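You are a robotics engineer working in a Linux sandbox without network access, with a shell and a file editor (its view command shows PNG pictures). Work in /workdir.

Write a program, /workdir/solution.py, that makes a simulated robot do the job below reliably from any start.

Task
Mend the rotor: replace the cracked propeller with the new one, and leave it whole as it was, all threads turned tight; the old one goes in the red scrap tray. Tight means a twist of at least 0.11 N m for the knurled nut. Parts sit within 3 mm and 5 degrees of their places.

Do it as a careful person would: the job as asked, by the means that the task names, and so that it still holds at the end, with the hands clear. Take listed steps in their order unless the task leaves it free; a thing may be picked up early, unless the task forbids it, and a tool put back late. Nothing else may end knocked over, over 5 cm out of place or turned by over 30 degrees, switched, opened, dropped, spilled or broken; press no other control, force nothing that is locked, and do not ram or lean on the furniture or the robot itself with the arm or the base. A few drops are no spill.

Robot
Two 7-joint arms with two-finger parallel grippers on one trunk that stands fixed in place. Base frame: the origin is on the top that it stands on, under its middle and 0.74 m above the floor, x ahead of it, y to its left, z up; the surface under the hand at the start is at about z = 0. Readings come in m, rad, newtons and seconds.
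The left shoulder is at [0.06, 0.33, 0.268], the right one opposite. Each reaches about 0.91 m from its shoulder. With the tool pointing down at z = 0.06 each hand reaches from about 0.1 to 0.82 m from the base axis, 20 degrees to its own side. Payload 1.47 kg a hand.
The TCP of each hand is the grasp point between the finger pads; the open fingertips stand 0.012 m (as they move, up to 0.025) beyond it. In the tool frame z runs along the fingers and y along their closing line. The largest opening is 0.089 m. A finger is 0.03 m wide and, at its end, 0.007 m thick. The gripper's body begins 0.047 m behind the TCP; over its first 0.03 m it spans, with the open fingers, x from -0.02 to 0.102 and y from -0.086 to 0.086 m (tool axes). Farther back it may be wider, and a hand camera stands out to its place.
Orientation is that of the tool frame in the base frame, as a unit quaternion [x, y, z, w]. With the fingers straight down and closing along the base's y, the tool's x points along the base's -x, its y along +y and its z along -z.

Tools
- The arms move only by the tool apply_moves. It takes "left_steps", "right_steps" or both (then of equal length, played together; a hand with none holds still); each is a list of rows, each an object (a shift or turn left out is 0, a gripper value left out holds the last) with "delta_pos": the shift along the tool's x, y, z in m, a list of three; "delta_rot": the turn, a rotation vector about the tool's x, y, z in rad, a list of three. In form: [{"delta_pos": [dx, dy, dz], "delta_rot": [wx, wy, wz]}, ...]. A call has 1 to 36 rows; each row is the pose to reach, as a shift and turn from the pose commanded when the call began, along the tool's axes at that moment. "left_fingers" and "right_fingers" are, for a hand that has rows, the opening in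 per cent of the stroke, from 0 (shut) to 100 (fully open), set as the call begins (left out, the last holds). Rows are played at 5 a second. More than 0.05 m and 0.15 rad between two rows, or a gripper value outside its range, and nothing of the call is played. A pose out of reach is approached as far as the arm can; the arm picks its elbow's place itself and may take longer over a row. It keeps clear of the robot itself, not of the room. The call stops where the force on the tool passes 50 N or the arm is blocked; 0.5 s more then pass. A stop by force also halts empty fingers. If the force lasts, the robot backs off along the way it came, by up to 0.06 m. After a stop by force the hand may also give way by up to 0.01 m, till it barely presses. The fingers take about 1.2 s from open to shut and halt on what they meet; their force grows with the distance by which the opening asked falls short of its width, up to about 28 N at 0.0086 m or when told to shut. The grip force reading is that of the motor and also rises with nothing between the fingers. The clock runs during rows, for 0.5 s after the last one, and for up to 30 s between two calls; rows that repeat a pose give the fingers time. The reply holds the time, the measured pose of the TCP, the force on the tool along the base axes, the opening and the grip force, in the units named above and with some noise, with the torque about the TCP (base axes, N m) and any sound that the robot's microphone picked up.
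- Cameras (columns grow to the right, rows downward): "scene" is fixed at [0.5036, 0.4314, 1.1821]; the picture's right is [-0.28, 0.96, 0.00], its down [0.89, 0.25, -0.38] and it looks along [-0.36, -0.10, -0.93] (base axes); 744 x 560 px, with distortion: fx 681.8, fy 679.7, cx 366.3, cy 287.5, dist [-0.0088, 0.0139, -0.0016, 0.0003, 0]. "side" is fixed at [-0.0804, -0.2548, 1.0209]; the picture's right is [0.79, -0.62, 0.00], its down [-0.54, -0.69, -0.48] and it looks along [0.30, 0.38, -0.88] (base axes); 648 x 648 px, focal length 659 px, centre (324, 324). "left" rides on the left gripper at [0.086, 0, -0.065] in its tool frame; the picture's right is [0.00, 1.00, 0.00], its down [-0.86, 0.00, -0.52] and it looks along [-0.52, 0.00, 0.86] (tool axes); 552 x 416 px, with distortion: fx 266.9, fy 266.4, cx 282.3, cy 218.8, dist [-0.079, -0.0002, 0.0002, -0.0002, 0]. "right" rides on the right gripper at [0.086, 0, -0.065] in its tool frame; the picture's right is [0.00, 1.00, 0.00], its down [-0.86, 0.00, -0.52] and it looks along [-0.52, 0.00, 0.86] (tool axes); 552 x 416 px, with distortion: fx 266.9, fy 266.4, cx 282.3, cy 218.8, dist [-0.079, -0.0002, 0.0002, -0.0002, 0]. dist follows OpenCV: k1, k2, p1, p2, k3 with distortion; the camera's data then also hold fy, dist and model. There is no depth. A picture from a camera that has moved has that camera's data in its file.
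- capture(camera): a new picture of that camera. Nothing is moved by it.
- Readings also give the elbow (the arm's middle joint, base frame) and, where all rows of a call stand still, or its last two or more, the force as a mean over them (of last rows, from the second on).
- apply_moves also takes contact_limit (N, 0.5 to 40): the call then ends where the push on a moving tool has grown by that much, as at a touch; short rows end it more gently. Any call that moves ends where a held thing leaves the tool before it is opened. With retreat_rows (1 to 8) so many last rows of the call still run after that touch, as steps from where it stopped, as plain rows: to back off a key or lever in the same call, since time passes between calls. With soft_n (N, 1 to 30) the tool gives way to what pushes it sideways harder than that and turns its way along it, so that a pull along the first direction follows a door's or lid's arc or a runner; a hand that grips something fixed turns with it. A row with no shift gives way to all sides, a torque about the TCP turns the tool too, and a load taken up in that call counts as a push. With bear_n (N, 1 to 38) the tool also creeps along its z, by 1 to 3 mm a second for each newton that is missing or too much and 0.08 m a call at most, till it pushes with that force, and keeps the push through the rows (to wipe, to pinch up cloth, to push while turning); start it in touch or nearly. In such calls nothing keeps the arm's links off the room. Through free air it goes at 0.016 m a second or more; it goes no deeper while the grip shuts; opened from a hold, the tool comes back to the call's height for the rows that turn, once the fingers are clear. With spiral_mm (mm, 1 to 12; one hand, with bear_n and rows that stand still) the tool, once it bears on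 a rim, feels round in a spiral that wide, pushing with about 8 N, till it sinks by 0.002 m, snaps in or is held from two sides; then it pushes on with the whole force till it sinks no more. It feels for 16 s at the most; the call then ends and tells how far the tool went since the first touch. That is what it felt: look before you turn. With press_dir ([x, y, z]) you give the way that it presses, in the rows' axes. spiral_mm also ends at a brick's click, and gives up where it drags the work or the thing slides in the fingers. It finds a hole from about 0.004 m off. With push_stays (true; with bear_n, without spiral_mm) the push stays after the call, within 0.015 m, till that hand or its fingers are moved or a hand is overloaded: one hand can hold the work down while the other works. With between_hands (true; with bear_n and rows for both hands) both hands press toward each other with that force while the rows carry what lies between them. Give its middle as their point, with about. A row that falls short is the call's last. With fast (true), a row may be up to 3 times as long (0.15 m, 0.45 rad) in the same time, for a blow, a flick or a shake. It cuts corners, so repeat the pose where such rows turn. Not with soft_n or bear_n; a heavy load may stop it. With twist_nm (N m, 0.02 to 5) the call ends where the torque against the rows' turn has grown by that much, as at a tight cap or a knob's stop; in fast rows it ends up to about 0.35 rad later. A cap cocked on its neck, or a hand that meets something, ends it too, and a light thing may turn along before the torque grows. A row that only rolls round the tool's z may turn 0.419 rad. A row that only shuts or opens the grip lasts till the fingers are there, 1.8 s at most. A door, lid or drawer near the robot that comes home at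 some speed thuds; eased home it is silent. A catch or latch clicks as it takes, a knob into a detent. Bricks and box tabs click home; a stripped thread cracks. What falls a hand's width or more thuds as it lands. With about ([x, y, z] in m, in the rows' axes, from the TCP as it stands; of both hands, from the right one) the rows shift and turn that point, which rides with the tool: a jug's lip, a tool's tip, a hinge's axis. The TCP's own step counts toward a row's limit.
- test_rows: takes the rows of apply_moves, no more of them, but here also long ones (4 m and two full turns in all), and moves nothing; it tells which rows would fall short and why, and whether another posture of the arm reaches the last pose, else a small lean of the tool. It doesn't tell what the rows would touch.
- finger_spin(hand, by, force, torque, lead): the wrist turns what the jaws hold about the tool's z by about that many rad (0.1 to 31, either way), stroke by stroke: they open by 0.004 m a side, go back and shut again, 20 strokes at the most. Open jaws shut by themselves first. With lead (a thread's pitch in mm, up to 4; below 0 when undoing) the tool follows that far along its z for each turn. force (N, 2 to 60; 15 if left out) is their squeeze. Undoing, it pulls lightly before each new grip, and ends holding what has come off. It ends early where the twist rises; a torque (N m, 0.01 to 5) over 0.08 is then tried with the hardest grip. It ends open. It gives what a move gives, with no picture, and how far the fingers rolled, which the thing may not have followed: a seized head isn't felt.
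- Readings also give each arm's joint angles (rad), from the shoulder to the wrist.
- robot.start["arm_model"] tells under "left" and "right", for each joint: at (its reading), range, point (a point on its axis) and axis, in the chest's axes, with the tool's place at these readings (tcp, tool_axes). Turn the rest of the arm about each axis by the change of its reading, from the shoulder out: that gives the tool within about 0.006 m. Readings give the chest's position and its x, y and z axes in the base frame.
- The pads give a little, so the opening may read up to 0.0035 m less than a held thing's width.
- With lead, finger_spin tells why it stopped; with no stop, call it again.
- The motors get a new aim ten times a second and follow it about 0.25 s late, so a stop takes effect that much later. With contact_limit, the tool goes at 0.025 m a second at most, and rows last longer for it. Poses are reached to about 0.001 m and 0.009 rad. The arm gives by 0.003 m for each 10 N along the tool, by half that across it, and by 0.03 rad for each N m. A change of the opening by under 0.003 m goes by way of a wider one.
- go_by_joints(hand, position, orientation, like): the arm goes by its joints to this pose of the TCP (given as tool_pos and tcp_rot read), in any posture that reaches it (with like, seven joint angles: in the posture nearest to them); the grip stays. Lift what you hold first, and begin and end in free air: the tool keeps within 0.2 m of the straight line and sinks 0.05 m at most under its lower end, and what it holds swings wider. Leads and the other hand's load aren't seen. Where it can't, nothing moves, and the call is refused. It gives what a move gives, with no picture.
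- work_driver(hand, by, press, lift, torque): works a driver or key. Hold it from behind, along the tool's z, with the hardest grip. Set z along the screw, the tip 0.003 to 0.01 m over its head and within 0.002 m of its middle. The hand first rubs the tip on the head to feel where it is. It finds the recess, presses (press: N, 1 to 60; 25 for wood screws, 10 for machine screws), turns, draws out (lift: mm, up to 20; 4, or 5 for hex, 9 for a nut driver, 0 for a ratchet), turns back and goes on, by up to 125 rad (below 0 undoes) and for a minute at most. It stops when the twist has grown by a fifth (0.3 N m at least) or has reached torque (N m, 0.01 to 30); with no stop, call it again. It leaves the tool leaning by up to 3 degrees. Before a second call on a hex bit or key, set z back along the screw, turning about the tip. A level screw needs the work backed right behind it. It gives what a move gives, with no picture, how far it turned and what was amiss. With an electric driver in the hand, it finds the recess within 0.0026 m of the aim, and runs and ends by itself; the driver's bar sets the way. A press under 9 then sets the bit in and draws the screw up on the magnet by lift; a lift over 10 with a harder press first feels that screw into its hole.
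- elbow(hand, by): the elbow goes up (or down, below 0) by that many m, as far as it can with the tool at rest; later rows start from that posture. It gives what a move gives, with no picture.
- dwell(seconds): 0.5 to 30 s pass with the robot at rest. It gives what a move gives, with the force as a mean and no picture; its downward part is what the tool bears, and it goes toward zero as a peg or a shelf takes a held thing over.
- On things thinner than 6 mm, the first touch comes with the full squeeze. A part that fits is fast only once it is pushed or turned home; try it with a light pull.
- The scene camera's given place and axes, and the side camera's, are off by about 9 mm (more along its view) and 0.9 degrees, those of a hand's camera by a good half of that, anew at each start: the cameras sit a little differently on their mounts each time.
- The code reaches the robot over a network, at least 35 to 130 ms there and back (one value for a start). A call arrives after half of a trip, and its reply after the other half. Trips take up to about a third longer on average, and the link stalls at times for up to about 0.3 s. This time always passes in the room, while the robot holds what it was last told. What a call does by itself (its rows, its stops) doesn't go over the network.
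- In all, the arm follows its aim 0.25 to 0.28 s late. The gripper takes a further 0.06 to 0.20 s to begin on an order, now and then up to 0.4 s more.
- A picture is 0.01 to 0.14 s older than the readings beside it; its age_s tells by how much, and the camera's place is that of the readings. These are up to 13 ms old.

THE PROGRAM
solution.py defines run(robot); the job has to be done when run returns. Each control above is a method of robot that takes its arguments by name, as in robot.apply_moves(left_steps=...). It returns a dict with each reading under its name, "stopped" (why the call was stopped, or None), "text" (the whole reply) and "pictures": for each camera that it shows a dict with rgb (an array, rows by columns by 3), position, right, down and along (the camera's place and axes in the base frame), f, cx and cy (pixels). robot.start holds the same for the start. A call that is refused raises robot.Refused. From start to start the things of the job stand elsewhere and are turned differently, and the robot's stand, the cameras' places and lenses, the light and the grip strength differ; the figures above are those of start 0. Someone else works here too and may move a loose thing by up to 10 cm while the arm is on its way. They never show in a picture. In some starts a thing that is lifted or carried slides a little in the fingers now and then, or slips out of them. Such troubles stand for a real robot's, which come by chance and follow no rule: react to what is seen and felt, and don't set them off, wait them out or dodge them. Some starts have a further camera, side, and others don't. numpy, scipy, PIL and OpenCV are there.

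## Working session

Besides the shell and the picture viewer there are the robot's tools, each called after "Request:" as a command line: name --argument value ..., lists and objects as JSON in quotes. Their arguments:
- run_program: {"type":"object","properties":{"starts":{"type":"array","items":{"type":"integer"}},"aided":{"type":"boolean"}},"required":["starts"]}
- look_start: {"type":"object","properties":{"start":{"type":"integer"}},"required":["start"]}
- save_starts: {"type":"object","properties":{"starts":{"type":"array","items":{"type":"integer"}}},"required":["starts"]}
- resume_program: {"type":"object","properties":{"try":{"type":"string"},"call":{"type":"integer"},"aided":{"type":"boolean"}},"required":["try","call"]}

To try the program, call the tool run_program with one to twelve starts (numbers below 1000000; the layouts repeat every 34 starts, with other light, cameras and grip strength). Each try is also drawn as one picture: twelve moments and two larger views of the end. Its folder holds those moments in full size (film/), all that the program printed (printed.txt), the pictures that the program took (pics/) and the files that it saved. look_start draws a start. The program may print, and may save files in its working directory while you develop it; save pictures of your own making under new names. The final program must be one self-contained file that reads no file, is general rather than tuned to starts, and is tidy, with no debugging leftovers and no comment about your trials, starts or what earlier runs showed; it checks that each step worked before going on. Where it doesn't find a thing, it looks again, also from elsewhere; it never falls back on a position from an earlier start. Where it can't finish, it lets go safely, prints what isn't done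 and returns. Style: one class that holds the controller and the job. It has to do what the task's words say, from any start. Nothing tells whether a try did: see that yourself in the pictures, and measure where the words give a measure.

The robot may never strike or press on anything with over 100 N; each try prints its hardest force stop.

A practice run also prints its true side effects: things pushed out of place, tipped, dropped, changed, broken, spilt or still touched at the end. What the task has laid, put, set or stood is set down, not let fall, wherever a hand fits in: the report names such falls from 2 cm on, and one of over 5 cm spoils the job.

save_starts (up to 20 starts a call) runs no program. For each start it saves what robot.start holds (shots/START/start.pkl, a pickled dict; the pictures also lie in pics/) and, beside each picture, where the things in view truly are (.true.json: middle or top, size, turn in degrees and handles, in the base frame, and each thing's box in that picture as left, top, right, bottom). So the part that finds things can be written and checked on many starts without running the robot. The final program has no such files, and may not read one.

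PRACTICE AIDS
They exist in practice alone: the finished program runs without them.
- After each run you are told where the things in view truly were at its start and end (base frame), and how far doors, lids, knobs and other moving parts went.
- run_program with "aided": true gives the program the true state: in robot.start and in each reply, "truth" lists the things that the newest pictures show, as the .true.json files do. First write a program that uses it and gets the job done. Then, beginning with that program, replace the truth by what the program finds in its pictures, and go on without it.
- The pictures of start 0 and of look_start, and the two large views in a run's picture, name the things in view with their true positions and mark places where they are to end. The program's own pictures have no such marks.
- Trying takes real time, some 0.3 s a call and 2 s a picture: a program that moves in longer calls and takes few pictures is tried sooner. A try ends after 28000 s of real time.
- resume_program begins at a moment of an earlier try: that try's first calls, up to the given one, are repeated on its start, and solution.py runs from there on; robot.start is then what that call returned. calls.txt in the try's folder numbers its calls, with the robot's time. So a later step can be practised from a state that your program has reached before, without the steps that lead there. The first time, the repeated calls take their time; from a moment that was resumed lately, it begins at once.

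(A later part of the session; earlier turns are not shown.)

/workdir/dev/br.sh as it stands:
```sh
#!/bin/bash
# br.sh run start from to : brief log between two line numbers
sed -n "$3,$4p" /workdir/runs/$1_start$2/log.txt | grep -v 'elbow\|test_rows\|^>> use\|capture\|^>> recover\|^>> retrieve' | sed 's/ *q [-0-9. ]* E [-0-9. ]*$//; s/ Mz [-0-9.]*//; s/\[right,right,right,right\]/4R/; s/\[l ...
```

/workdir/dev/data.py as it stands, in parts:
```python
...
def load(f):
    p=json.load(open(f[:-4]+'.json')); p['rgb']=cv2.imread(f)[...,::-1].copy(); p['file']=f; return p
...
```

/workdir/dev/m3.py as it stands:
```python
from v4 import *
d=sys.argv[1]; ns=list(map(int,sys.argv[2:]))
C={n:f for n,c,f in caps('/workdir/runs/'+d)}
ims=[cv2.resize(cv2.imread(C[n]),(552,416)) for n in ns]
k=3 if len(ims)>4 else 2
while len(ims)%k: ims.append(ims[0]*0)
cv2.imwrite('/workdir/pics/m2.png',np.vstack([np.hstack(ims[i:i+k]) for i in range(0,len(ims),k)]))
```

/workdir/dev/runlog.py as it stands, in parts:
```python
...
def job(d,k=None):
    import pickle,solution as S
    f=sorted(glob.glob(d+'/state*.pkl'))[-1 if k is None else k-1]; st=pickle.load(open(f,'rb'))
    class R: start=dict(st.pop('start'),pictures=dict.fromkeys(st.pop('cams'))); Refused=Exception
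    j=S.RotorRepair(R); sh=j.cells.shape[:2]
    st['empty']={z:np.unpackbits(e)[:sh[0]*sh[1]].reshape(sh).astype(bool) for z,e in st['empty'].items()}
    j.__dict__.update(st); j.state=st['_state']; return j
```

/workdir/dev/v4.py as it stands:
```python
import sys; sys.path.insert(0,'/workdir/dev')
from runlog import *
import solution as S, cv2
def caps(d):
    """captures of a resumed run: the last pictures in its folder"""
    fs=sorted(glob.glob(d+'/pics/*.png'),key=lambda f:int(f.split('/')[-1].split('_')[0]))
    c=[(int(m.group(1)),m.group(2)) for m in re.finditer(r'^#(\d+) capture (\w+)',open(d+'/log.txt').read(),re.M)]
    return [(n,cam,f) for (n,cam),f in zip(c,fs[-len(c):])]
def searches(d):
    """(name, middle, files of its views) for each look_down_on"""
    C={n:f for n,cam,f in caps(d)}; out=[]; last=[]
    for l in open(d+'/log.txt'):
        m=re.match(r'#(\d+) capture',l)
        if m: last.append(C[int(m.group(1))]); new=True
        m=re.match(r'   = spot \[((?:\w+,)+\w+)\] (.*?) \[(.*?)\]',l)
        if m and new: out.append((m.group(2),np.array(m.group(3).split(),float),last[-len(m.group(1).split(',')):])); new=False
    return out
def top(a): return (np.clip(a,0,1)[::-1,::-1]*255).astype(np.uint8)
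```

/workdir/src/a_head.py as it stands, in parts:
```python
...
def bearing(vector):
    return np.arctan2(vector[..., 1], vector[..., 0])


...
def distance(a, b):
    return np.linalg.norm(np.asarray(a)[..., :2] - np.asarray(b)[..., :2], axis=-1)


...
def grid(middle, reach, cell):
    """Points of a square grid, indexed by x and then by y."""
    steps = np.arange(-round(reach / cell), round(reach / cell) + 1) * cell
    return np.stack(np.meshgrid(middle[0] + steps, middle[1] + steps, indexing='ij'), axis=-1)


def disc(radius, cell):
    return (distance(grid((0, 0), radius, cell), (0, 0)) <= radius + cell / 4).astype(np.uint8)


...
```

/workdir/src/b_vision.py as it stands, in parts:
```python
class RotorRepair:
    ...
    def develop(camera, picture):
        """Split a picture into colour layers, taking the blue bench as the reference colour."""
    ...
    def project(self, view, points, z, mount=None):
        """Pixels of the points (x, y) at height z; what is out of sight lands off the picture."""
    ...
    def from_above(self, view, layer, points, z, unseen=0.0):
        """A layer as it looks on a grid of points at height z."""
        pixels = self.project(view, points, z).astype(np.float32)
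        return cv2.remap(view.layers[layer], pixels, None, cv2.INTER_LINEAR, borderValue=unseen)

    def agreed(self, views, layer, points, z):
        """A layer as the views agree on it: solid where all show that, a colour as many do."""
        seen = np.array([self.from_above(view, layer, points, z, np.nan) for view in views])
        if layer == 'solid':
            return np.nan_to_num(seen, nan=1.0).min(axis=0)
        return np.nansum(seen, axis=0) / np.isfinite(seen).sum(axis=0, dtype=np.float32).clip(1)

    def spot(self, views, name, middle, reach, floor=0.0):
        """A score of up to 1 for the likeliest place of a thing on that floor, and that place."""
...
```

```bash
cd /workdir; dev/br.sh 058 114 249 680 | head -110
```

```text
!! INJECT second nut
#210 R n=5 {'injected': 1} [0.2734, 0.1055, 0.1699] psi 69.9 F [-0.3, -0.9, -1.0] op 0.0 ['the held thing left the tool; c=m']
!! set_down: RuntimeError the second nut slipped out of the fingers
>> grope second nut
   T knurled nut [0.306, 0.152, 0.018] -144.0 180;
>> wipe_base
>> wipe [0.284  0.2392] [0.035  0.0357] 0.0060
#226 R n=5 {'f': 0.0} [0.2731, 0.1065, 0.3203] psi -161.5 F [-0.3, 0.6, -0.2] op 0.0
#232 R n=5 {'cl': 5} [0.2846, 0.2389, 0.0431] psi 135.4 F [-0.9, 0.3, 1.0] op 0.0
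#233 R n=3 {'cl': 4} [0.2847, 0.2394, 0.0391] psi 135.4 F [-0.4, -0.3, 0.5] op 0.0
#234 R n=13 {'cl': 5} [0.3201, 0.2747, 0.0388] psi 135.4 F [-0.3, -0.9, 0.4] op 0.0
>> wipe [0.2048 0.2385] [-0.0357  0.035 ] 0.0060
#236 R n=5 {'f': 0.0} [0.319, 0.2747, 0.1695] psi 135.4 F [0.6, 0.2, 0.3] op 0.0
#241 R n=5 {'cl': 5} [0.2051, 0.2384, 0.0425] psi -134.5 F [-0.2, 0.7, 0.5] op 0.0
#242 R n=3 {'cl': 4} [0.205, 0.2384, 0.0387] psi -134.5 F [0.4, 0.0, -0.6] op 0.0
#243 R n=13 {'cl': 5} [0.1779, 0.2656, 0.0383] psi -134.5 F [-0.4, -0.5, 0.0] op 0.0 ["right hand out of reach, approached as far as the arm can: row 11 (row 11: the arm 
>> wipe [0.2055 0.1593] [-0.035  -0.0357] 0.0060
#245 R n=5 {'f': 0.0} [0.177, 0.2668, 0.1705] psi -134.5 F [-0.6, -0.4, -0.8] op 0.0
#255 R n=5 {'cl': 5} [0.2056, 0.1582, 0.0427] psi -44.7 F [0.9, 0.0, -0.1] op 0.0
#256 R n=3 {'cl': 4} [0.2058, 0.158, 0.0387] psi -44.7 F [-0.2, 0.1, -0.1] op 0.0
#257 R n=13 {'cl': 5} [0.1712, 0.1226, 0.0381] psi -44.8 F [0.4, -0.4, -0.2] op 0.0
>> wipe [0.2847 0.16  ] [ 0.0357 -0.035 ] 0.0060
#259 R n=5 {'f': 0.0} [0.1709, 0.1227, 0.1686] psi -44.7 F [0.6, 0.2, -0.2] op 0.0
#266 R n=5 {'cl': 5} [0.2854, 0.1595, 0.0431] psi -134.5 F [1.3, 0.1, 0.3] op 0.0
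#267 R n=3 {'cl': 4} [0.2849, 0.1603, 0.0386] psi -134.5 F [-0.1, -0.7, 0.2] op 0.0
#268 R n=13 {'cl': 5} [0.3201, 0.1255, 0.0394] psi -134.5 F [-0.7, 1.1, 1.7] op 0.0
   T knurled nut [0.103, 0.106, 0.011] -10.0 90;
   = spot 4R second nut [0.2734 0.1055] 0.2500 0.0000 -> [0.8387,[0.1014 0.1035 0.0091]]
   = search second nut -> [[0.1014 0.1035 0.0091],0.0000]
#295 go_byL n=0  [0.386, 0.5118, 0.4197] psi -179.9 F [-0.2, -0.3, -0.1] op 0.0887
#296 L n=5 {'f': 44.94} [0.386, 0.5118, 0.4199] psi -179.9 F [0.4, 0.2, -0.5] op 0.0396
#308 L n=5 {'cl': 5} [0.1019, 0.113, 0.0331] psi -89.4 F [0.3, 0.3, -0.6] op 0.0396
#309 L n=3 {'cl': 4} [0.1019, 0.1133, 0.0287] psi -89.4 F [0.0, 0.2, -1.1] op 0.0396
>> grasp second nut -0.0120
#310 L n=5 {'f': 0.0} [0.1019, 0.1132, 0.0287] psi -89.4 F [-0.7, 0.1, 0.1] op 0.0232
#311 L n=20 {'cl': 25} [0.1015, 0.1127, 0.0584] psi -89.4 F [-0.4, 0.1, 0.5] op 0.0232
>> stand_up second nut
>> set_down <(5, 4)>
>> lower 0.0000
#323 L n=4 {'cl': 4} [0.421, 0.5604, 0.0558] psi -13.1 F [0.2, 0.2, -1.0] op 0.0216
#324 L n=33 {'cl': 3} [0.4207, 0.56, 0.0274] psi -13.2 F [0.6, -1.0, 1.5] op 0.021 ['row 20 (left hand): touch']
#325 L n=5 {'f': 44.94} [0.4208, 0.56, 0.0274] psi -13.2 F [0.4, 0.0, 0.2] op 0.0404
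#327 L n=4 {'f': 60.67} [0.4207, 0.5609, 0.055] psi -13.2 F [-0.6, -0.1, 0.1] op 0.0545
#328 L n=1 {'cl': 5} [0.4194, 0.5603, 0.0343] psi -13.2 F [0.5, 0.2, 0.5] op 0.0545
#329 L n=3 {'cl': 4} [0.4208, 0.5605, 0.0303] psi -13.2 F [0.1, -0.4, 0.4] op 0.0545
#330 L n=5 {'f': 0.0} [0.4203, 0.5603, 0.0303] psi -13.2 F [-0.2, -0.7, 0.2] op 0.0213
#331 L n=5 {'f': 60.67} [0.4204, 0.5603, 0.0303] psi -13.2 F [-0.5, 0.2, 0.2] op 0.0537
   = squeeze -0.2314 0.0300 -> 0.0213
#333 L n=8 {'f': 60.67} [0.4198, 0.5597, 0.0553] psi 77.0 F [0.0, 0.0, -0.9] op 0.0537
#334 L n=1 {'cl': 5} [0.4193, 0.5596, 0.0346] psi 76.8 F [0.8, -0.3, 0.1] op 0.0537
#335 L n=3 {'cl': 4} [0.4203, 0.5597, 0.0306] psi 76.8 F [0.3, 0.0, -0.4] op 0.0537
#336 L n=5 {'f': 0.0} [0.4203, 0.5597, 0.0307] psi 76.8 F [-0.1, -0.4, 0.7] op 0.0189
#337 L n=5 {'f': 60.67} [0.4203, 0.5597, 0.0306] psi 76.8 F [-0.3, -0.1, 0.3] op 0.0535
   = squeeze 1.3394 0.0300 -> 0.0189
>> tip_over second nut -0.2314
#343 L n=1 {'cl': 5} [0.4301, 0.5586, 0.0348] psi -13.3 F [-0.2, 0.6, -0.7] op 0.0535
#344 L n=3 {'cl': 4} [0.4295, 0.5577, 0.0307] psi -13.3 F [0.5, -0.1, 0.1] op 0.0535
>> grasp second nut 0.0000
#345 L n=5 {'f': 0.0} [0.4295, 0.5577, 0.0307] psi -13.3 F [0.1, 0.0, 0.2] op 0.021
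>> set_down <(5, 4)> 1.0500
#353 L n=1  [0.4202, 0.5596, 0.1701] psi -13.3 F [0.8, 0.2, 0.7] op 0.0108 ['heard: thud']
#354 L n=1  [0.4203, 0.56, 0.1696] psi -13.1 F [-0.7, -0.1, -0.5] op 0.0 ['row 1 (left hand): the held thing left the tool; c=m']
!! set_down: RuntimeError the second nut slipped out of the fingers
>> grope second nut
   T knurled nut [0.271, 0.679, 0.011] -26.0 90;
   = spot 4L second nut [0.4203 0.56  ] 0.2500 0.0000 -> [0.4752,[0.2683 0.684  0.0091]]
   = search second nut -> [[0.2683 0.684  0.0091],0.0000]
#449 L n=5 {'f': 44.94} [0.4596, 0.3083, 0.3204] psi -137.5 F [0.6, 0.3, 0.3] op 0.0401
#457 L n=5 {'cl': 5} [0.2771, 0.68, 0.0542] psi -29.4 F [0.5, -0.6, 0.6] op 0.0401 ['row 5 (left hand): touch']
!! grope: RuntimeError the second nut is hemmed in
>> grope second nut
   = search second nut -> [[0.2683 0.686  0.0091],0.0000]
>> wipe [0.2723 0.686 ] [0.04 0.  ] 0.0000
#548 L n=5 {'f': 0.0} [0.4593, 0.3085, 0.3207] psi -137.5 F [-0.5, 0.6, -0.2] op 0.0001
#554 L n=5 {'cl': 5} [0.2735, 0.6856, 0.0464] psi -89.9 F [0.6, 0.4, 0.1] op 0.0001 ['row 5 (left hand): touch']
#555 L n=10 {'bear_n': 4} [0.3136, 0.6848, 0.039] psi -89.9 F [-0.5, 0.0, 0.4] op 0.0001
#557 L n=5 {'f': 44.94} [0.3123, 0.6857, 0.1705] psi -89.8 F [-0.5, -0.8, 0.6] op 0.0399
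#562 L n=5 {'cl': 5} [0.3081, 0.6872, 0.0325] psi 0.2 F [0.5, 0.1, 0.2] op 0.0399
#563 L n=3 {'cl': 4} [0.3075, 0.687, 0.0288] psi 0.3 F [0.2, 0.4, 0.1] op 0.0399
>> grasp second nut -0.0120
#564 L n=5 {'f': 0.0} [0.3075, 0.6871, 0.0289] psi 0.3 F [-0.2, -0.4, -0.3] op 0.0
#565 L n=5 {'f': 44.94} [0.3075, 0.687, 0.0288] psi 0.3 F [0.7, -0.2, -0.5] op 0.0399
!! grasp: RuntimeError the second nut is not between the fingers
>> grope second nut
   T knurled nut [0.28, 0.676, 0.011] -11.0 90; red scrap tray [0.179, 0.614, 0.004] -111.0 None; scrap tray [0.179, 0.614, 0.015] -111.0 0;
   = spot 4L second nut [0.4203 0.56  ] 0.2500 0.0000 -> [0.4316,[0.2723 0.684  0.0091]]
   = search second nut -> [[0.2723 0.684  0.0091],0.0000]
>> wipe [0.2763 0.684 ] [0.04 0.  ] 0.0000
#659 L n=5 {'f': 0.0} [0.4588, 0.3083, 0.3201] psi -137.9 F [-0.4, 0.3, -0.5] op 0.0
#665 L n=5 {'cl': 5} [0.2767, 0.6838, 0.0455] psi -90.2 F [-0.2, 0.3, 0.0] op 0.0 ['row 5 (left hand): touch']
#666 L n=10 {'bear_n': 4} [0.317, 0.6838, 0.0418] psi -90.2 F [-0.1, 0.0, 0.0] op 0.0
#668 L n=5 {'f': 44.94} [0.3163, 0.6838, 0.1691] psi -90.2 F [-1.0, -1.0, 0.0] op 0.04
#673 L n=5 {'cl': 5} [0.3133, 0.6833, 0.0451] psi -59.3 F [-0.3, 0.2, 1.3] op 0.04 ['row 5 (left hand): touch']
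!! grope: RuntimeError the second nut is hemmed in
>> grope second nut
   T knurled nut [0.297, 0.673, 0.011] 173.0 90;
```

```bash
cd /workdir; dev/br.sh 058 122 179 352 | grep -v "wipe \|'cl'" | head -40; grep -n 'calibrate' runs/058_start121/log.txt | head -2 | cut -c1-250;  dev/br.sh 058 121 563 630 | head; python3 dev/m3.py 058_start121 $(sed -n 565,600p runs/058_start121/log.txt | grep capture | sed 's/#//; s/ .*//' | head -4)
```

```text
!! INJECT first nut
#151 R n=4 {'injected': 1} [0.2431, 0.1279, 0.1698] psi 85.8 F [-0.1, -0.8, 0.1] op 0.0002 ['the held thing left the tool; c=m']
!! set_down: RuntimeError the first nut slipped out of the fingers
>> grope first nut
   T knurled nut [0.198, 0.137, 0.01] 144.0 180;
>> wipe_base
#167 R n=5 {'f': 0.0} [0.2432, 0.128, 0.3198] psi -66.5 F [1.0, -0.4, 0.4] op 0.0002
#178 R n=5 {'f': 0.0} [0.2686, 0.325, 0.171] psi 134.8 F [0.1, -0.4, 0.1] op 0.0002
!! wipe: RuntimeError the right arm cannot get to where it is needed
#195 R n=5 {'f': 0.0} [0.2686, 0.325, 0.171] psi 134.8 F [0.7, 0.2, -0.4] op 0.0002
#205 R n=5 {'f': 0.0} [0.1201, 0.1752, 0.1696] psi -44.8 F [-0.2, 0.1, -0.9] op 0.0002
#211 R n=13 {'bear_n': 4} [0.2687, 0.1756, 0.0324] psi 44.9 F [0.1, 1.6, -0.1] op 0.0002
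   = spot 4R first nut [-0.0069  0.128 ] 0.2500 0.0000 -> [0.5248,[ 0.0031  0.04   -0.0002]]
   = search first nut -> [[ 0.0031  0.04   -0.0002],0.0000]
#313 go_byL n=0  [0.4283, 0.4999, 0.4211] psi 179.7 F [0.4, 0.1, 0.5] op 0.089
#314 L n=5 {'f': 44.94} [0.4283, 0.5001, 0.4212] psi 179.7 F [-0.8, -0.2, 0.1] op 0.0395
!! grope: Refused 7.323440885358193 is not a number from -6.98132 to 6.98132
70:   = calibrate find [ 0.25    0.3    -1.5557] 0.0800 [0] [0.2300,0.2300,0.1700,0.1700,0.1700] 1.0000 -> [ 0.2449  0.3007 -1.5557]
119:   = calibrate <lambda> [ 0.2449  0.3007 -1.5557] 0.0825 [-0.0220,0.0220] [0.1725 0.1725 0.1325 0.1325 0.1325] 0.4000 -> [ 0.2458  0.2997 -1.573 ]
!! INJECT plate
#446 R n=7 {'injected': 1} [0.2467, 0.2999, 0.1692] psi -0.0 F [-0.3, -0.2, 0.1] op 0.0 ['the held thing left the tool; c=m']
!! fit: RuntimeError the plate slipped out of the fingers
>> grope plate
   T clamp plate [0.156, 0.308, 0.004] -89.0 180;
   = spot 4R plate [0.2467 0.2999] 0.2500 0.0000 -> [0.8632,[0.1584 0.3099 1.5938]]
   = spot 4R plate [0.2467 0.2999] 0.2500 0.0150 -> [0.8689,[0.1585 0.3059 1.5938]]
   = spot 4R plate [0.2467 0.2999] 0.2500 0.0300 -> [0.7544,[0.1625 0.306  1.5938]]
   = spot 4R plate [0.2467 0.2999] 0.2500 0.0450 -> [0.6404,[0.1666 0.3021 1.5938]]
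   = spot 4R plate [0.2467 0.2999] 0.2500 0.0600 -> [0.4945,[0.1666 0.3021 1.5938]]
```

View /workdir/pics/m2.png

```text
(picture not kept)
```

```bash
cd /workdir; python3 dev/m3.py 058_start122 $(sed -n 181,210p runs/058_start122/log.txt | grep capture | sed 's/#//; s/ .*//' | head -4); grep -n 'T .*knurled' runs/058_start122/log.txt | tail -4 | cut -c1-200; grep 'test_rows' runs/058_start121/log.txt | tail -22 | cut -c1-170 | sort | uniq | head -24
```

```text
89:   T clamp plate [0.195, 0.25, 0.059] -90.0 0; knurled nut [0.195, 0.272, 0.073] -90.0 0; knurled nut [0.195, 0.228, 0.073] -90.0 0; spinner [0.32, 0.16, 0.028] -140.0 0;
193:   T knurled nut [0.198, 0.137, 0.01] 144.0 180;
#757 test_rows ['right hand would fall short: row 8, 9 (row 8: the arm would meet the other arm; short by 0.067 m and 0.0 rad; no clear posture reaches the last pose from
#758 test_rows ['right hand would fall short: row 8, 9 (row 8: the arm would meet the other arm; short by 0.067 m and 0.0 rad; no clear posture reaches the last pose from
#759 test_rows ['right hand would fall short: row 7, 8, 9 (row 7: the arm would meet the other arm; short by 0.04 m and 0.0 rad; no clear posture reaches the last pose fr
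#760 test_rows ['right hand would fall short: row 7, 8, 9 (row 7: the arm would meet the other arm; short by 0.039 m and 0.0 rad; no clear posture reaches the last pose f
#761 test_rows ['right hand would fall short: row 8, 9 (row 8: the arm would meet the other arm; short by 0.131 m and 0.0 rad; no clear posture reaches the last pose from
#762 test_rows ['right hand would fall short: row 8, 9 (row 8: the arm would meet the other arm; short by 0.131 m and 0.0 rad; no clear posture reaches the last pose from
#763 test_rows ['right hand would fall short: row 7, 8, 9 (row 7: the arm would meet the other arm; short by 0.025 m and 0.0 rad; no clear posture reaches the last pose f
#764 test_rows ['right hand would fall short: row 7, 8, 9 (row 7: the arm would meet the other arm; short by 0.026 m and 0.0 rad; no clear posture reaches the last pose f
#765 test_rows ['right hand would fall short: row 8, 9 (row 8: the arm would meet the other arm; short by 0.062 m and 0.0 rad; no clear posture reaches the last pose from
#766 test_rows ['right hand would fall short: row 8, 9 (row 8: the arm would meet the other arm; short by 0.062 m and 0.0 rad; no clear posture reaches the last pose from
#767 test_rows ['right hand would fall short: row 5, 6, 7 (row 5: the arm would meet the other arm; short by 0.037 m and 0.0 rad; no clear posture reaches the last pose f
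#768 test_rows ['right hand would fall short: row 5, 6, 7 (row 5: the arm would meet the other arm; short by 0.037 m and 0.0 rad; no clear posture reaches the last pose f
#769 test_rows ['right hand would fall short: row 5, 6, 7 (row 5: the arm would meet the other arm; short by 0.011 m and 0.0 rad; no clear posture reaches the last pose f
#770 test_rows ['right hand would fall short: row 5, 6, 7 (row 5: the arm would meet the other arm; short by 0.01 m and 0.0 rad; no clear posture reaches the last pose fr
#771 test_rows ['right hand would fall short: row 5, 6, 7 (row 5: the arm would meet the other arm; short by 0.032 m and 0.0 rad; no clear posture reaches the last pose f
#772 test_rows ['right hand would fall short: row 5, 6, 7 (row 5: the arm would meet the other arm; short by 0.031 m and 0.0 rad; no clear posture reaches the last pose f
#773 test_rows ['right hand would fall short: row 5, 6, 7 (row 5: the arm would meet the other arm; short by 0.006 m and 0.0 rad; no clear posture reaches the last pose f
#774 test_rows ['right hand would fall short: row 5, 6, 7 (row 5: the arm would meet the other arm; short by 0.006 m and 0.0 rad; no clear posture reaches the last pose f
#775 test_rows ['right hand would fall short: row 5, 6, 7 (row 5: the arm would meet the other arm; short by 0.042 m and 0.0 rad; no clear posture reaches the last pose f
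#776 test_rows ['right hand would fall short: row 5, 6, 7 (row 5: the arm would meet the other arm; short by 0.044 m and 0.0 rad; no clear posture reaches the last pose f
#777 test_rows ['right hand would fall short: row 5, 6, 7 (row 5: the arm would meet the other arm; short by 0.016 m and 0.0 rad; no clear posture reaches the last pose f
#778 test_rows ['right hand would fall short: row 5, 6, 7 (row 5: the arm would meet the other arm; short by 0.019 m and 0.0 rad; no clear posture reaches the last pose f
```

View /workdir/pics/m2.png

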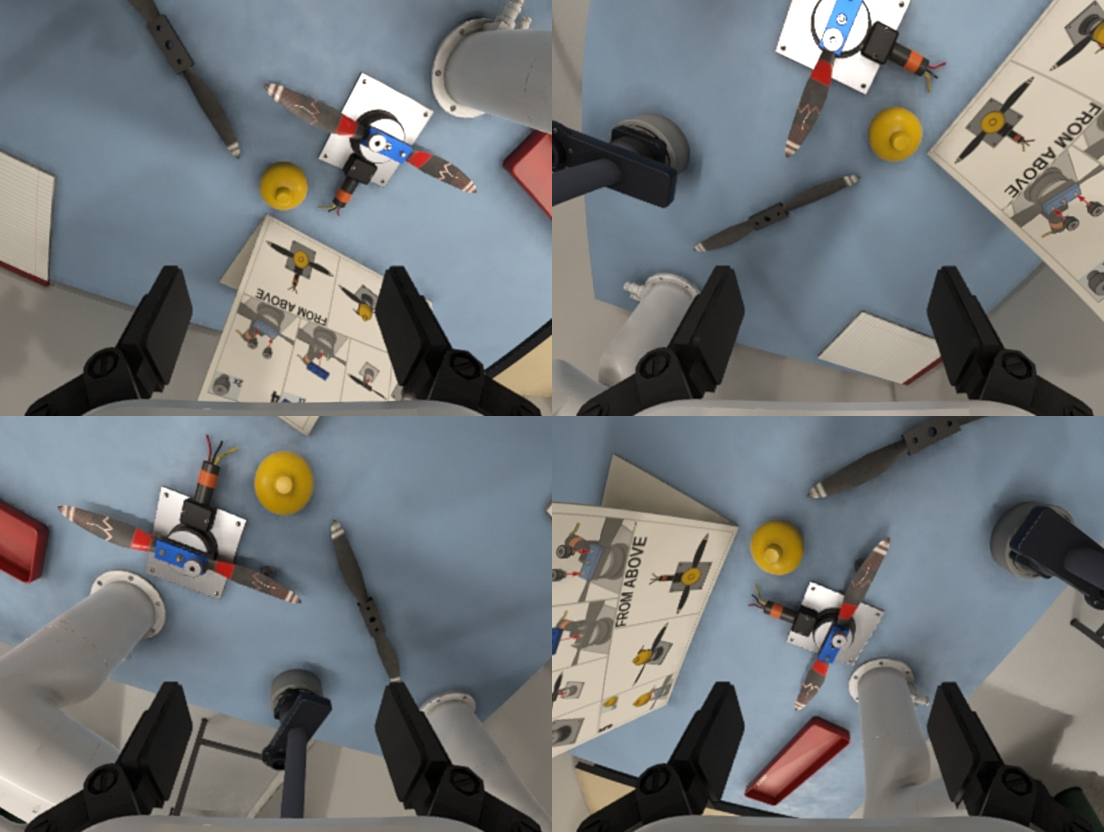

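```bash
cd /workdir; grep -n 'spinner \[[^]]*\] [-0-9.]* 5[0-9];' runs/043_start8/log.txt | cut -c1-250; n=$(grep -n 'spinner \[[^]]*\] [-0-9.]* 5[0-9];' runs/043_start8/log.txt | head -1 | cut -d: -f1); sed -n "$((n-6)),$((n+40))p" runs/043_start8/log.txt | grep 'capture\|spinner \[' | cut -c1-200; python3 dev/m3.py 043_start8 $(sed -n "$((n-1)),$((n+60))p" runs/043_start8/log.txt | grep 'capture right' | sed 's/#//; s/ .*//' | head -4)
```

```text
108:   T spinner [0.412, 0.088, 0.046] 1.0 53;
#307 capture scene
   T spinner [0.412, 0.088, 0.046] 1.0 53;
#308 capture side
#309 capture right
#316 capture right
#318 capture right
#322 capture right
#332 capture scene
#333 capture side
#334 capture right
#339 capture right
#341 capture right
```

View /workdir/pics/m2.png

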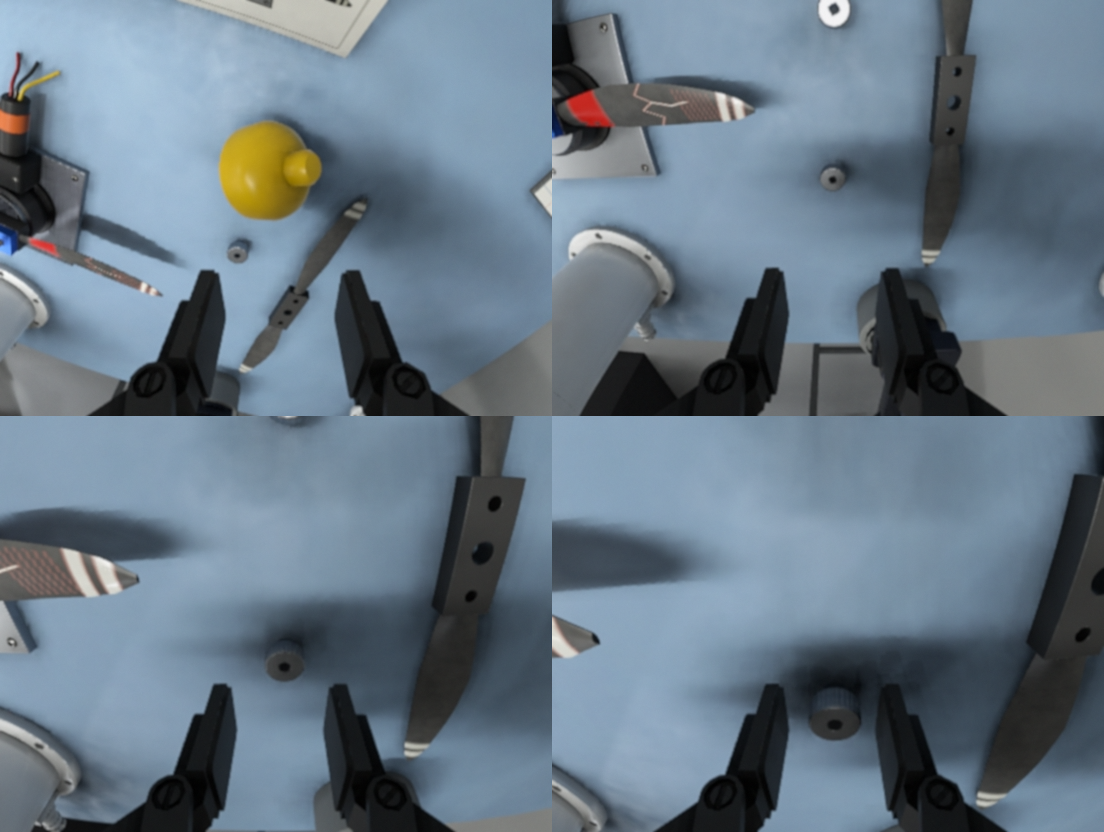

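```bash
cd /workdir; cat > dev/m4.py <<'E'
from v4 import *
tiles=[]
for d in ('058_start117','058_start112','058_start113','058_start115','058_start120'):
    D='/workdir/runs/'+d; j=job(D,3)
    L=[s for s in searches(D) if s[0]=='spinner' and len(s[2])>2]
    for name,mid,fs in L[:6]:
        views=[j.develop('right',load(f)) for f in fs]
        sc,place=j.spot(views,'spinner',mid,0.25)
        if sc<0.6: continue
        cell=0.002; pts=S.grid(place,0.07,cell)
        y=j.agreed(views,'yellow',pts,0.02)
        mask=np.uint8(y>0.45)
        dome=cv2.morphologyEx(mask,cv2.MORPH_OPEN,S.disc(0.022,cell))
        knob=cv2.morphologyEx(mask-dome,cv2.MORPH_OPEN,S.disc(0.002,cell))
        ang=np.degrees(S.bearing(pts[knob>0].mean(0)-pts[dome>0].mean(0))) if knob.any() else 0
        cam=np.mean([v.position for v in views],0)
        print(d,np.round(place[:2],3),'off',np.round(S.distance(cam,place),3),'area',dome.sum(),'knob',knob.sum(),round(ang))
        im=np.stack([top(y)]*3,-1); im[top(knob)>0]=(0,0,255); tiles.append(cv2.resize(im,None,fx=3,fy=3,interpolation=0))
while len(tiles)%6: tiles.append(tiles[0]*0)
cv2.imwrite('/workdir/pics/m2.png',np.vstack([np.hstack(tiles[i:i+6]) for i in range(0,len(tiles),6)]))
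E
python3 dev/m4.py
```

```text
058_start117 [0.324 0.062] off 0.101 area 921 knob 14 109
058_start117 [0.369 0.042] off 0.138 area 849 knob 28 112
058_start117 [0.334 0.057] off 0.11 area 1002 knob 10 -54
058_start117 [0.325 0.191] off 0.018 area 1014 knob 0 0
058_start117 [0.33  0.201] off 0.018 area 1021 knob 0 0
058_start117 [0.268 0.158] off 0.013 area 998 knob 0 0/workdir/dev/m4.py:15: RuntimeWarning: Mean of empty slice.
  ang=np.degrees(S.bearing(pts[knob>0].mean(0)-pts[dome>0].mean(0))) if knob.any() else 0
numpy/_core/_methods.py:136: RuntimeWarning: invalid value encountered in divide
  ret = um.true_divide(
Traceback (most recent call last):
  File "/workdir/dev/m4.py", line 17, in <module>
    print(d,np.round(place[:2],3),'off',np.round(S.distance(cam,place),3),'area',dome.sum(),'knob',knob.sum(),round(ang))
                                                                                                              ~~~~~^^^^^
ValueError: cannot convert float NaN to integer
```

View /workdir/pics/m2.png

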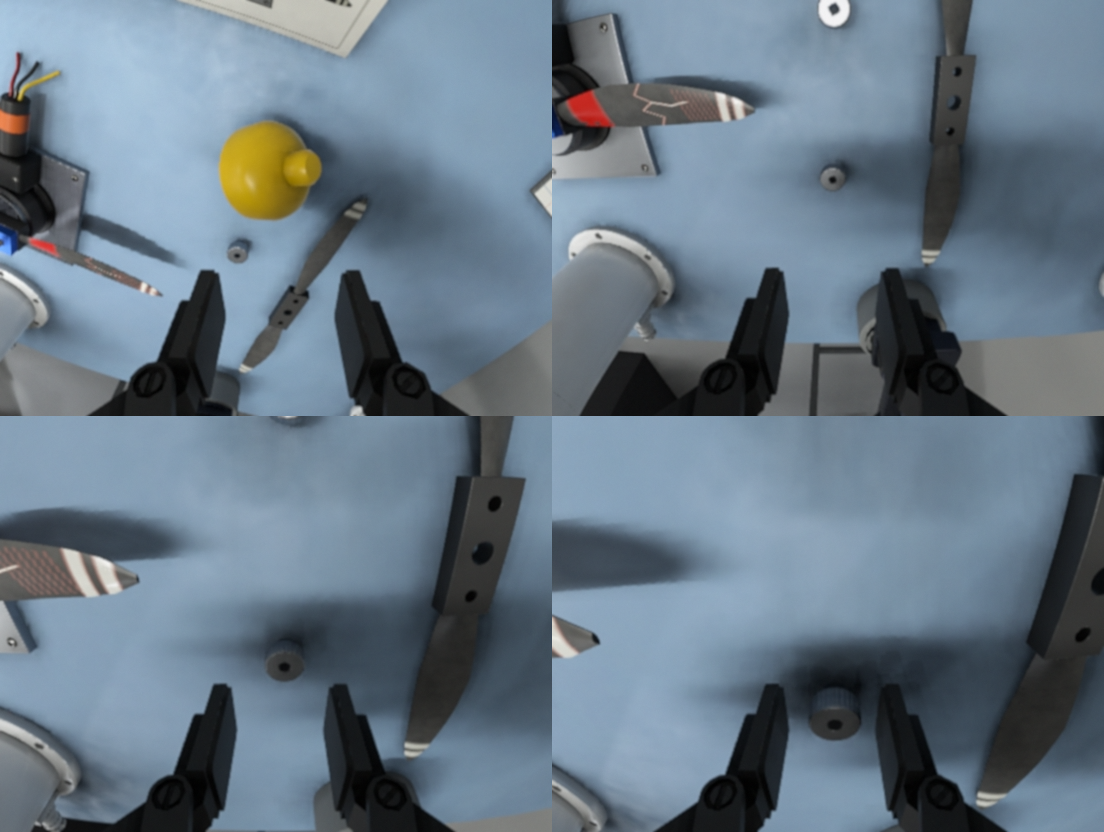

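```bash
cd /workdir; cat > dev/m4.py <<'E'
from v4 import *
rows=[]
for d,sl in (('058_start117',slice(2,6)),('058_start112',slice(0,2)),('058_start113',slice(0,1))):
    D='/workdir/runs/'+d; j=job(D,3)
    L=[s for s in searches(D) if s[0]=='spinner' and len(s[2])>2]
    for name,mid,fs in L[sl]:
        views=[j.develop('right',load(f)) for f in fs]
        sc,place=j.spot(views,'spinner',mid,0.25)
        pts=S.grid(place,0.07,0.0008); t=[]
        for v,f in zip(views,fs):
            px=j.project(v,pts,0.03).astype(np.float32)
            t.append(cv2.remap(cv2.imread(f),px,None,cv2.INTER_CUBIC)[::-1,::-1])
        t.append(np.stack([top(j.agreed(views,'yellow',pts,0.03))]*3,-1))
        while len(t)<5: t.append(t[0]*0)
        rows.append(np.hstack(t))
cv2.imwrite('/workdir/pics/m2.png',np.vstack(rows))
E
python3 dev/m4.py
```

```text
(no output)
```

View /workdir/pics/m2.png

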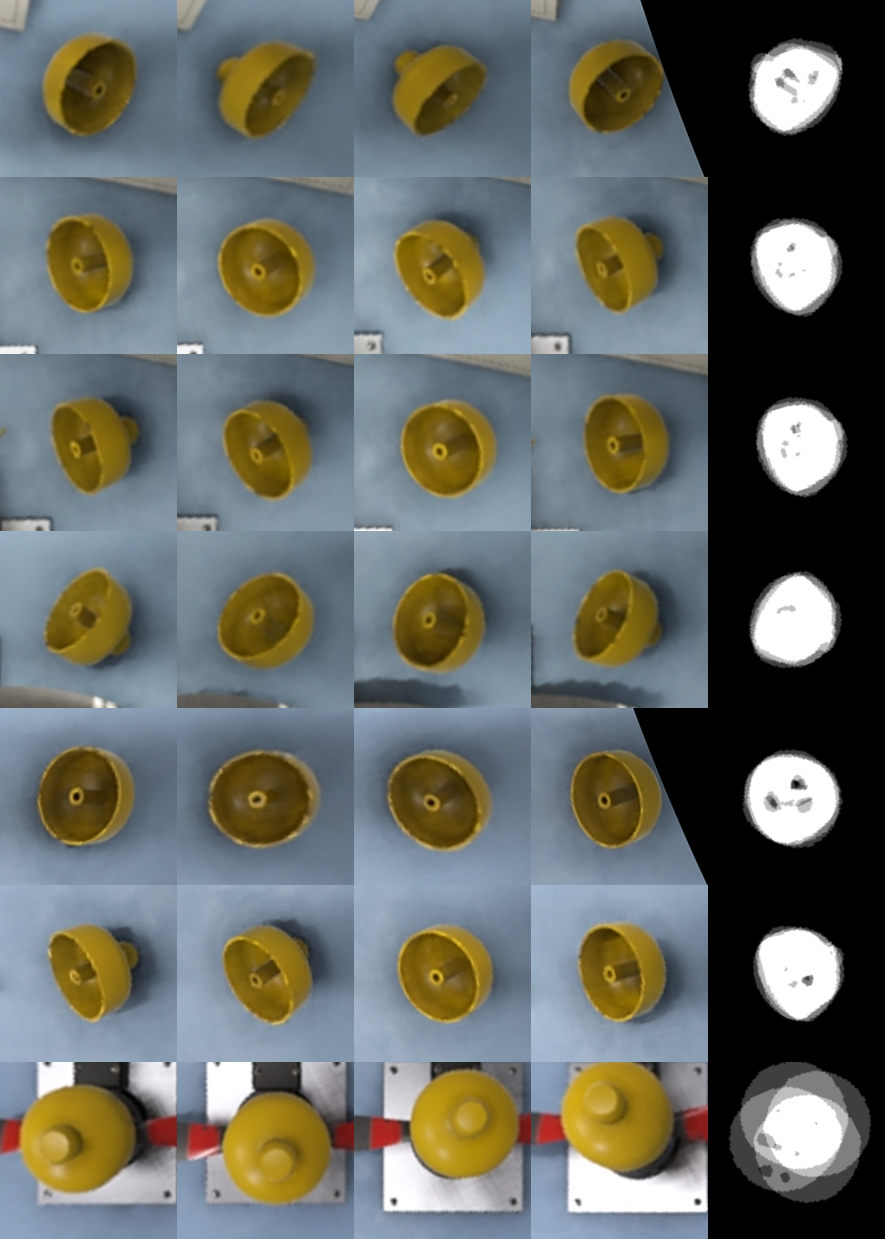

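```bash
cd /workdir; cat dev/v10.py; cat > dev/m4.py <<'E'
from v4 import *
for d,sl in (('058_start117',slice(0,9)),('058_start112',slice(0,2)),('058_start113',slice(0,1)),('058_start115',slice(0,1)),('058_start116',slice(0,1)),('058_start120',slice(0,1)),('058_start123',slice(0,1))):
    D='/workdir/runs/'+d; j=job(D,3)
    L=[s for s in searches(D) if s[0]=='spinner' and len(s[2])>2]
    for name,mid,fs in L[sl]:
        views=[j.develop('right',load(f)) for f in fs]
        sc,place=j.spot(views,'spinner',mid,0.25)
        pts=S.grid(place,0.07,0.002)
        m=[cv2.morphologyEx(np.uint8(j.from_above(v,'yellow',pts,0.035)>0.5),cv2.MORPH_CLOSE,S.disc(0.008,0.002)) for v in views]
        areas=np.array([x.sum() for x in m],float); eyes=np.array([v.position[:2] for v in views])
        g=np.linalg.lstsq(eyes-eyes.mean(0),areas/areas.mean()-1,rcond=None)[0]
        print(d,np.round(place[:2],3),'off',np.round(S.distance(eyes.mean(0),place),3),areas,'grad %.2f'%np.linalg.norm(g),'dir %.0f'%np.degrees(S.bearing(g)))
E
python3 dev/m4.py
```

```text
from v4 import *
seen=set()
for d in sorted(glob.glob('/workdir/runs/03[4-7]_start*')+glob.glob('/workdir/runs/04[02]_start*')+glob.glob('/workdir/runs/05[25]_start*'),reverse=True):
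    n=int(d.split('start')[-1])%34
    if n in seen or len(glob.glob(d+'/state*'))<3: continue
    seen.add(n); j=job(d,2); out=[j.bearer(S.OLD)[0], j.hand_for(S.NEW,j.fitter)[0]]
    try:
        j.make_room(); j.mounted.discard('spinner')
        for name in ('spinner',*S.NUTS,'plate'): j.places[name]=j.free_places(name,[j.fitter])[0]
        p=j.free_places(S.OLD,{j.fitter,j.bearer(S.OLD)}); out+=[len(p),np.round(p[0][:2],2)]
    except RuntimeError as e: out.append(str(e))
    print(n,*out,end='; ')
058_start117 [0.324 0.062] off 0.101 [860. 801. 859. 913.] grad 0.75 dir -72
058_start117 [0.369 0.042] off 0.138 [861. 756. 841. 789.] grad 0.28 dir -102
058_start117 [0.334 0.057] off 0.11 [997. 911. 830. 905.] grad 1.07 dir -162
058_start117 [0.325 0.191] off 0.018 [924. 998. 908. 830.] grad 1.07 dir 112
058_start117 [0.33  0.201] off 0.018 [843. 907. 991. 911.] grad 0.94 dir 108
058_start117 [0.268 0.158] off 0.013 [837. 963. 970. 858.] grad 1.10 dir 61
058_start117 [0.304 0.194] off 0.016 [833. 905. 999. 924.] grad 1.06 dir 15
058_start117 [0.303 0.106] off 0.027 [853. 874. 976. 970.] grad 0.97 dir -20
058_start117 [0.313 0.121] off 0.022 [986. 941. 840. 886.] grad 0.99 dir -52
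058_start112 [ 0.251 -0.014] off 0.119 [1016. 1086. 1053.  962.] grad 0.73 dir 94
058_start112 [0.256 0.041] off 0.028 [843. 888. 999. 927.] grad 1.02 dir 118
058_start113 [0.23 0.31] off 0.048 [1405. 1385. 1374. 1429.] grad 0.23 dir -117
058_start115 [0.385 0.031] off 0.165 [963. 985. 967. 352.] grad 4.49 dir 108
058_start116 [0.326 0.005] off 0.018 [973. 974. 958. 963.] grad 0.11 dir 153
058_start120 [0.256 0.082] off 0.066 [932. 978. 986. 937.] grad 0.41 dir 57
058_start123 [0.255 0.175] off 0.048 [957. 977. 938. 932.] grad 0.30 dir -3
```

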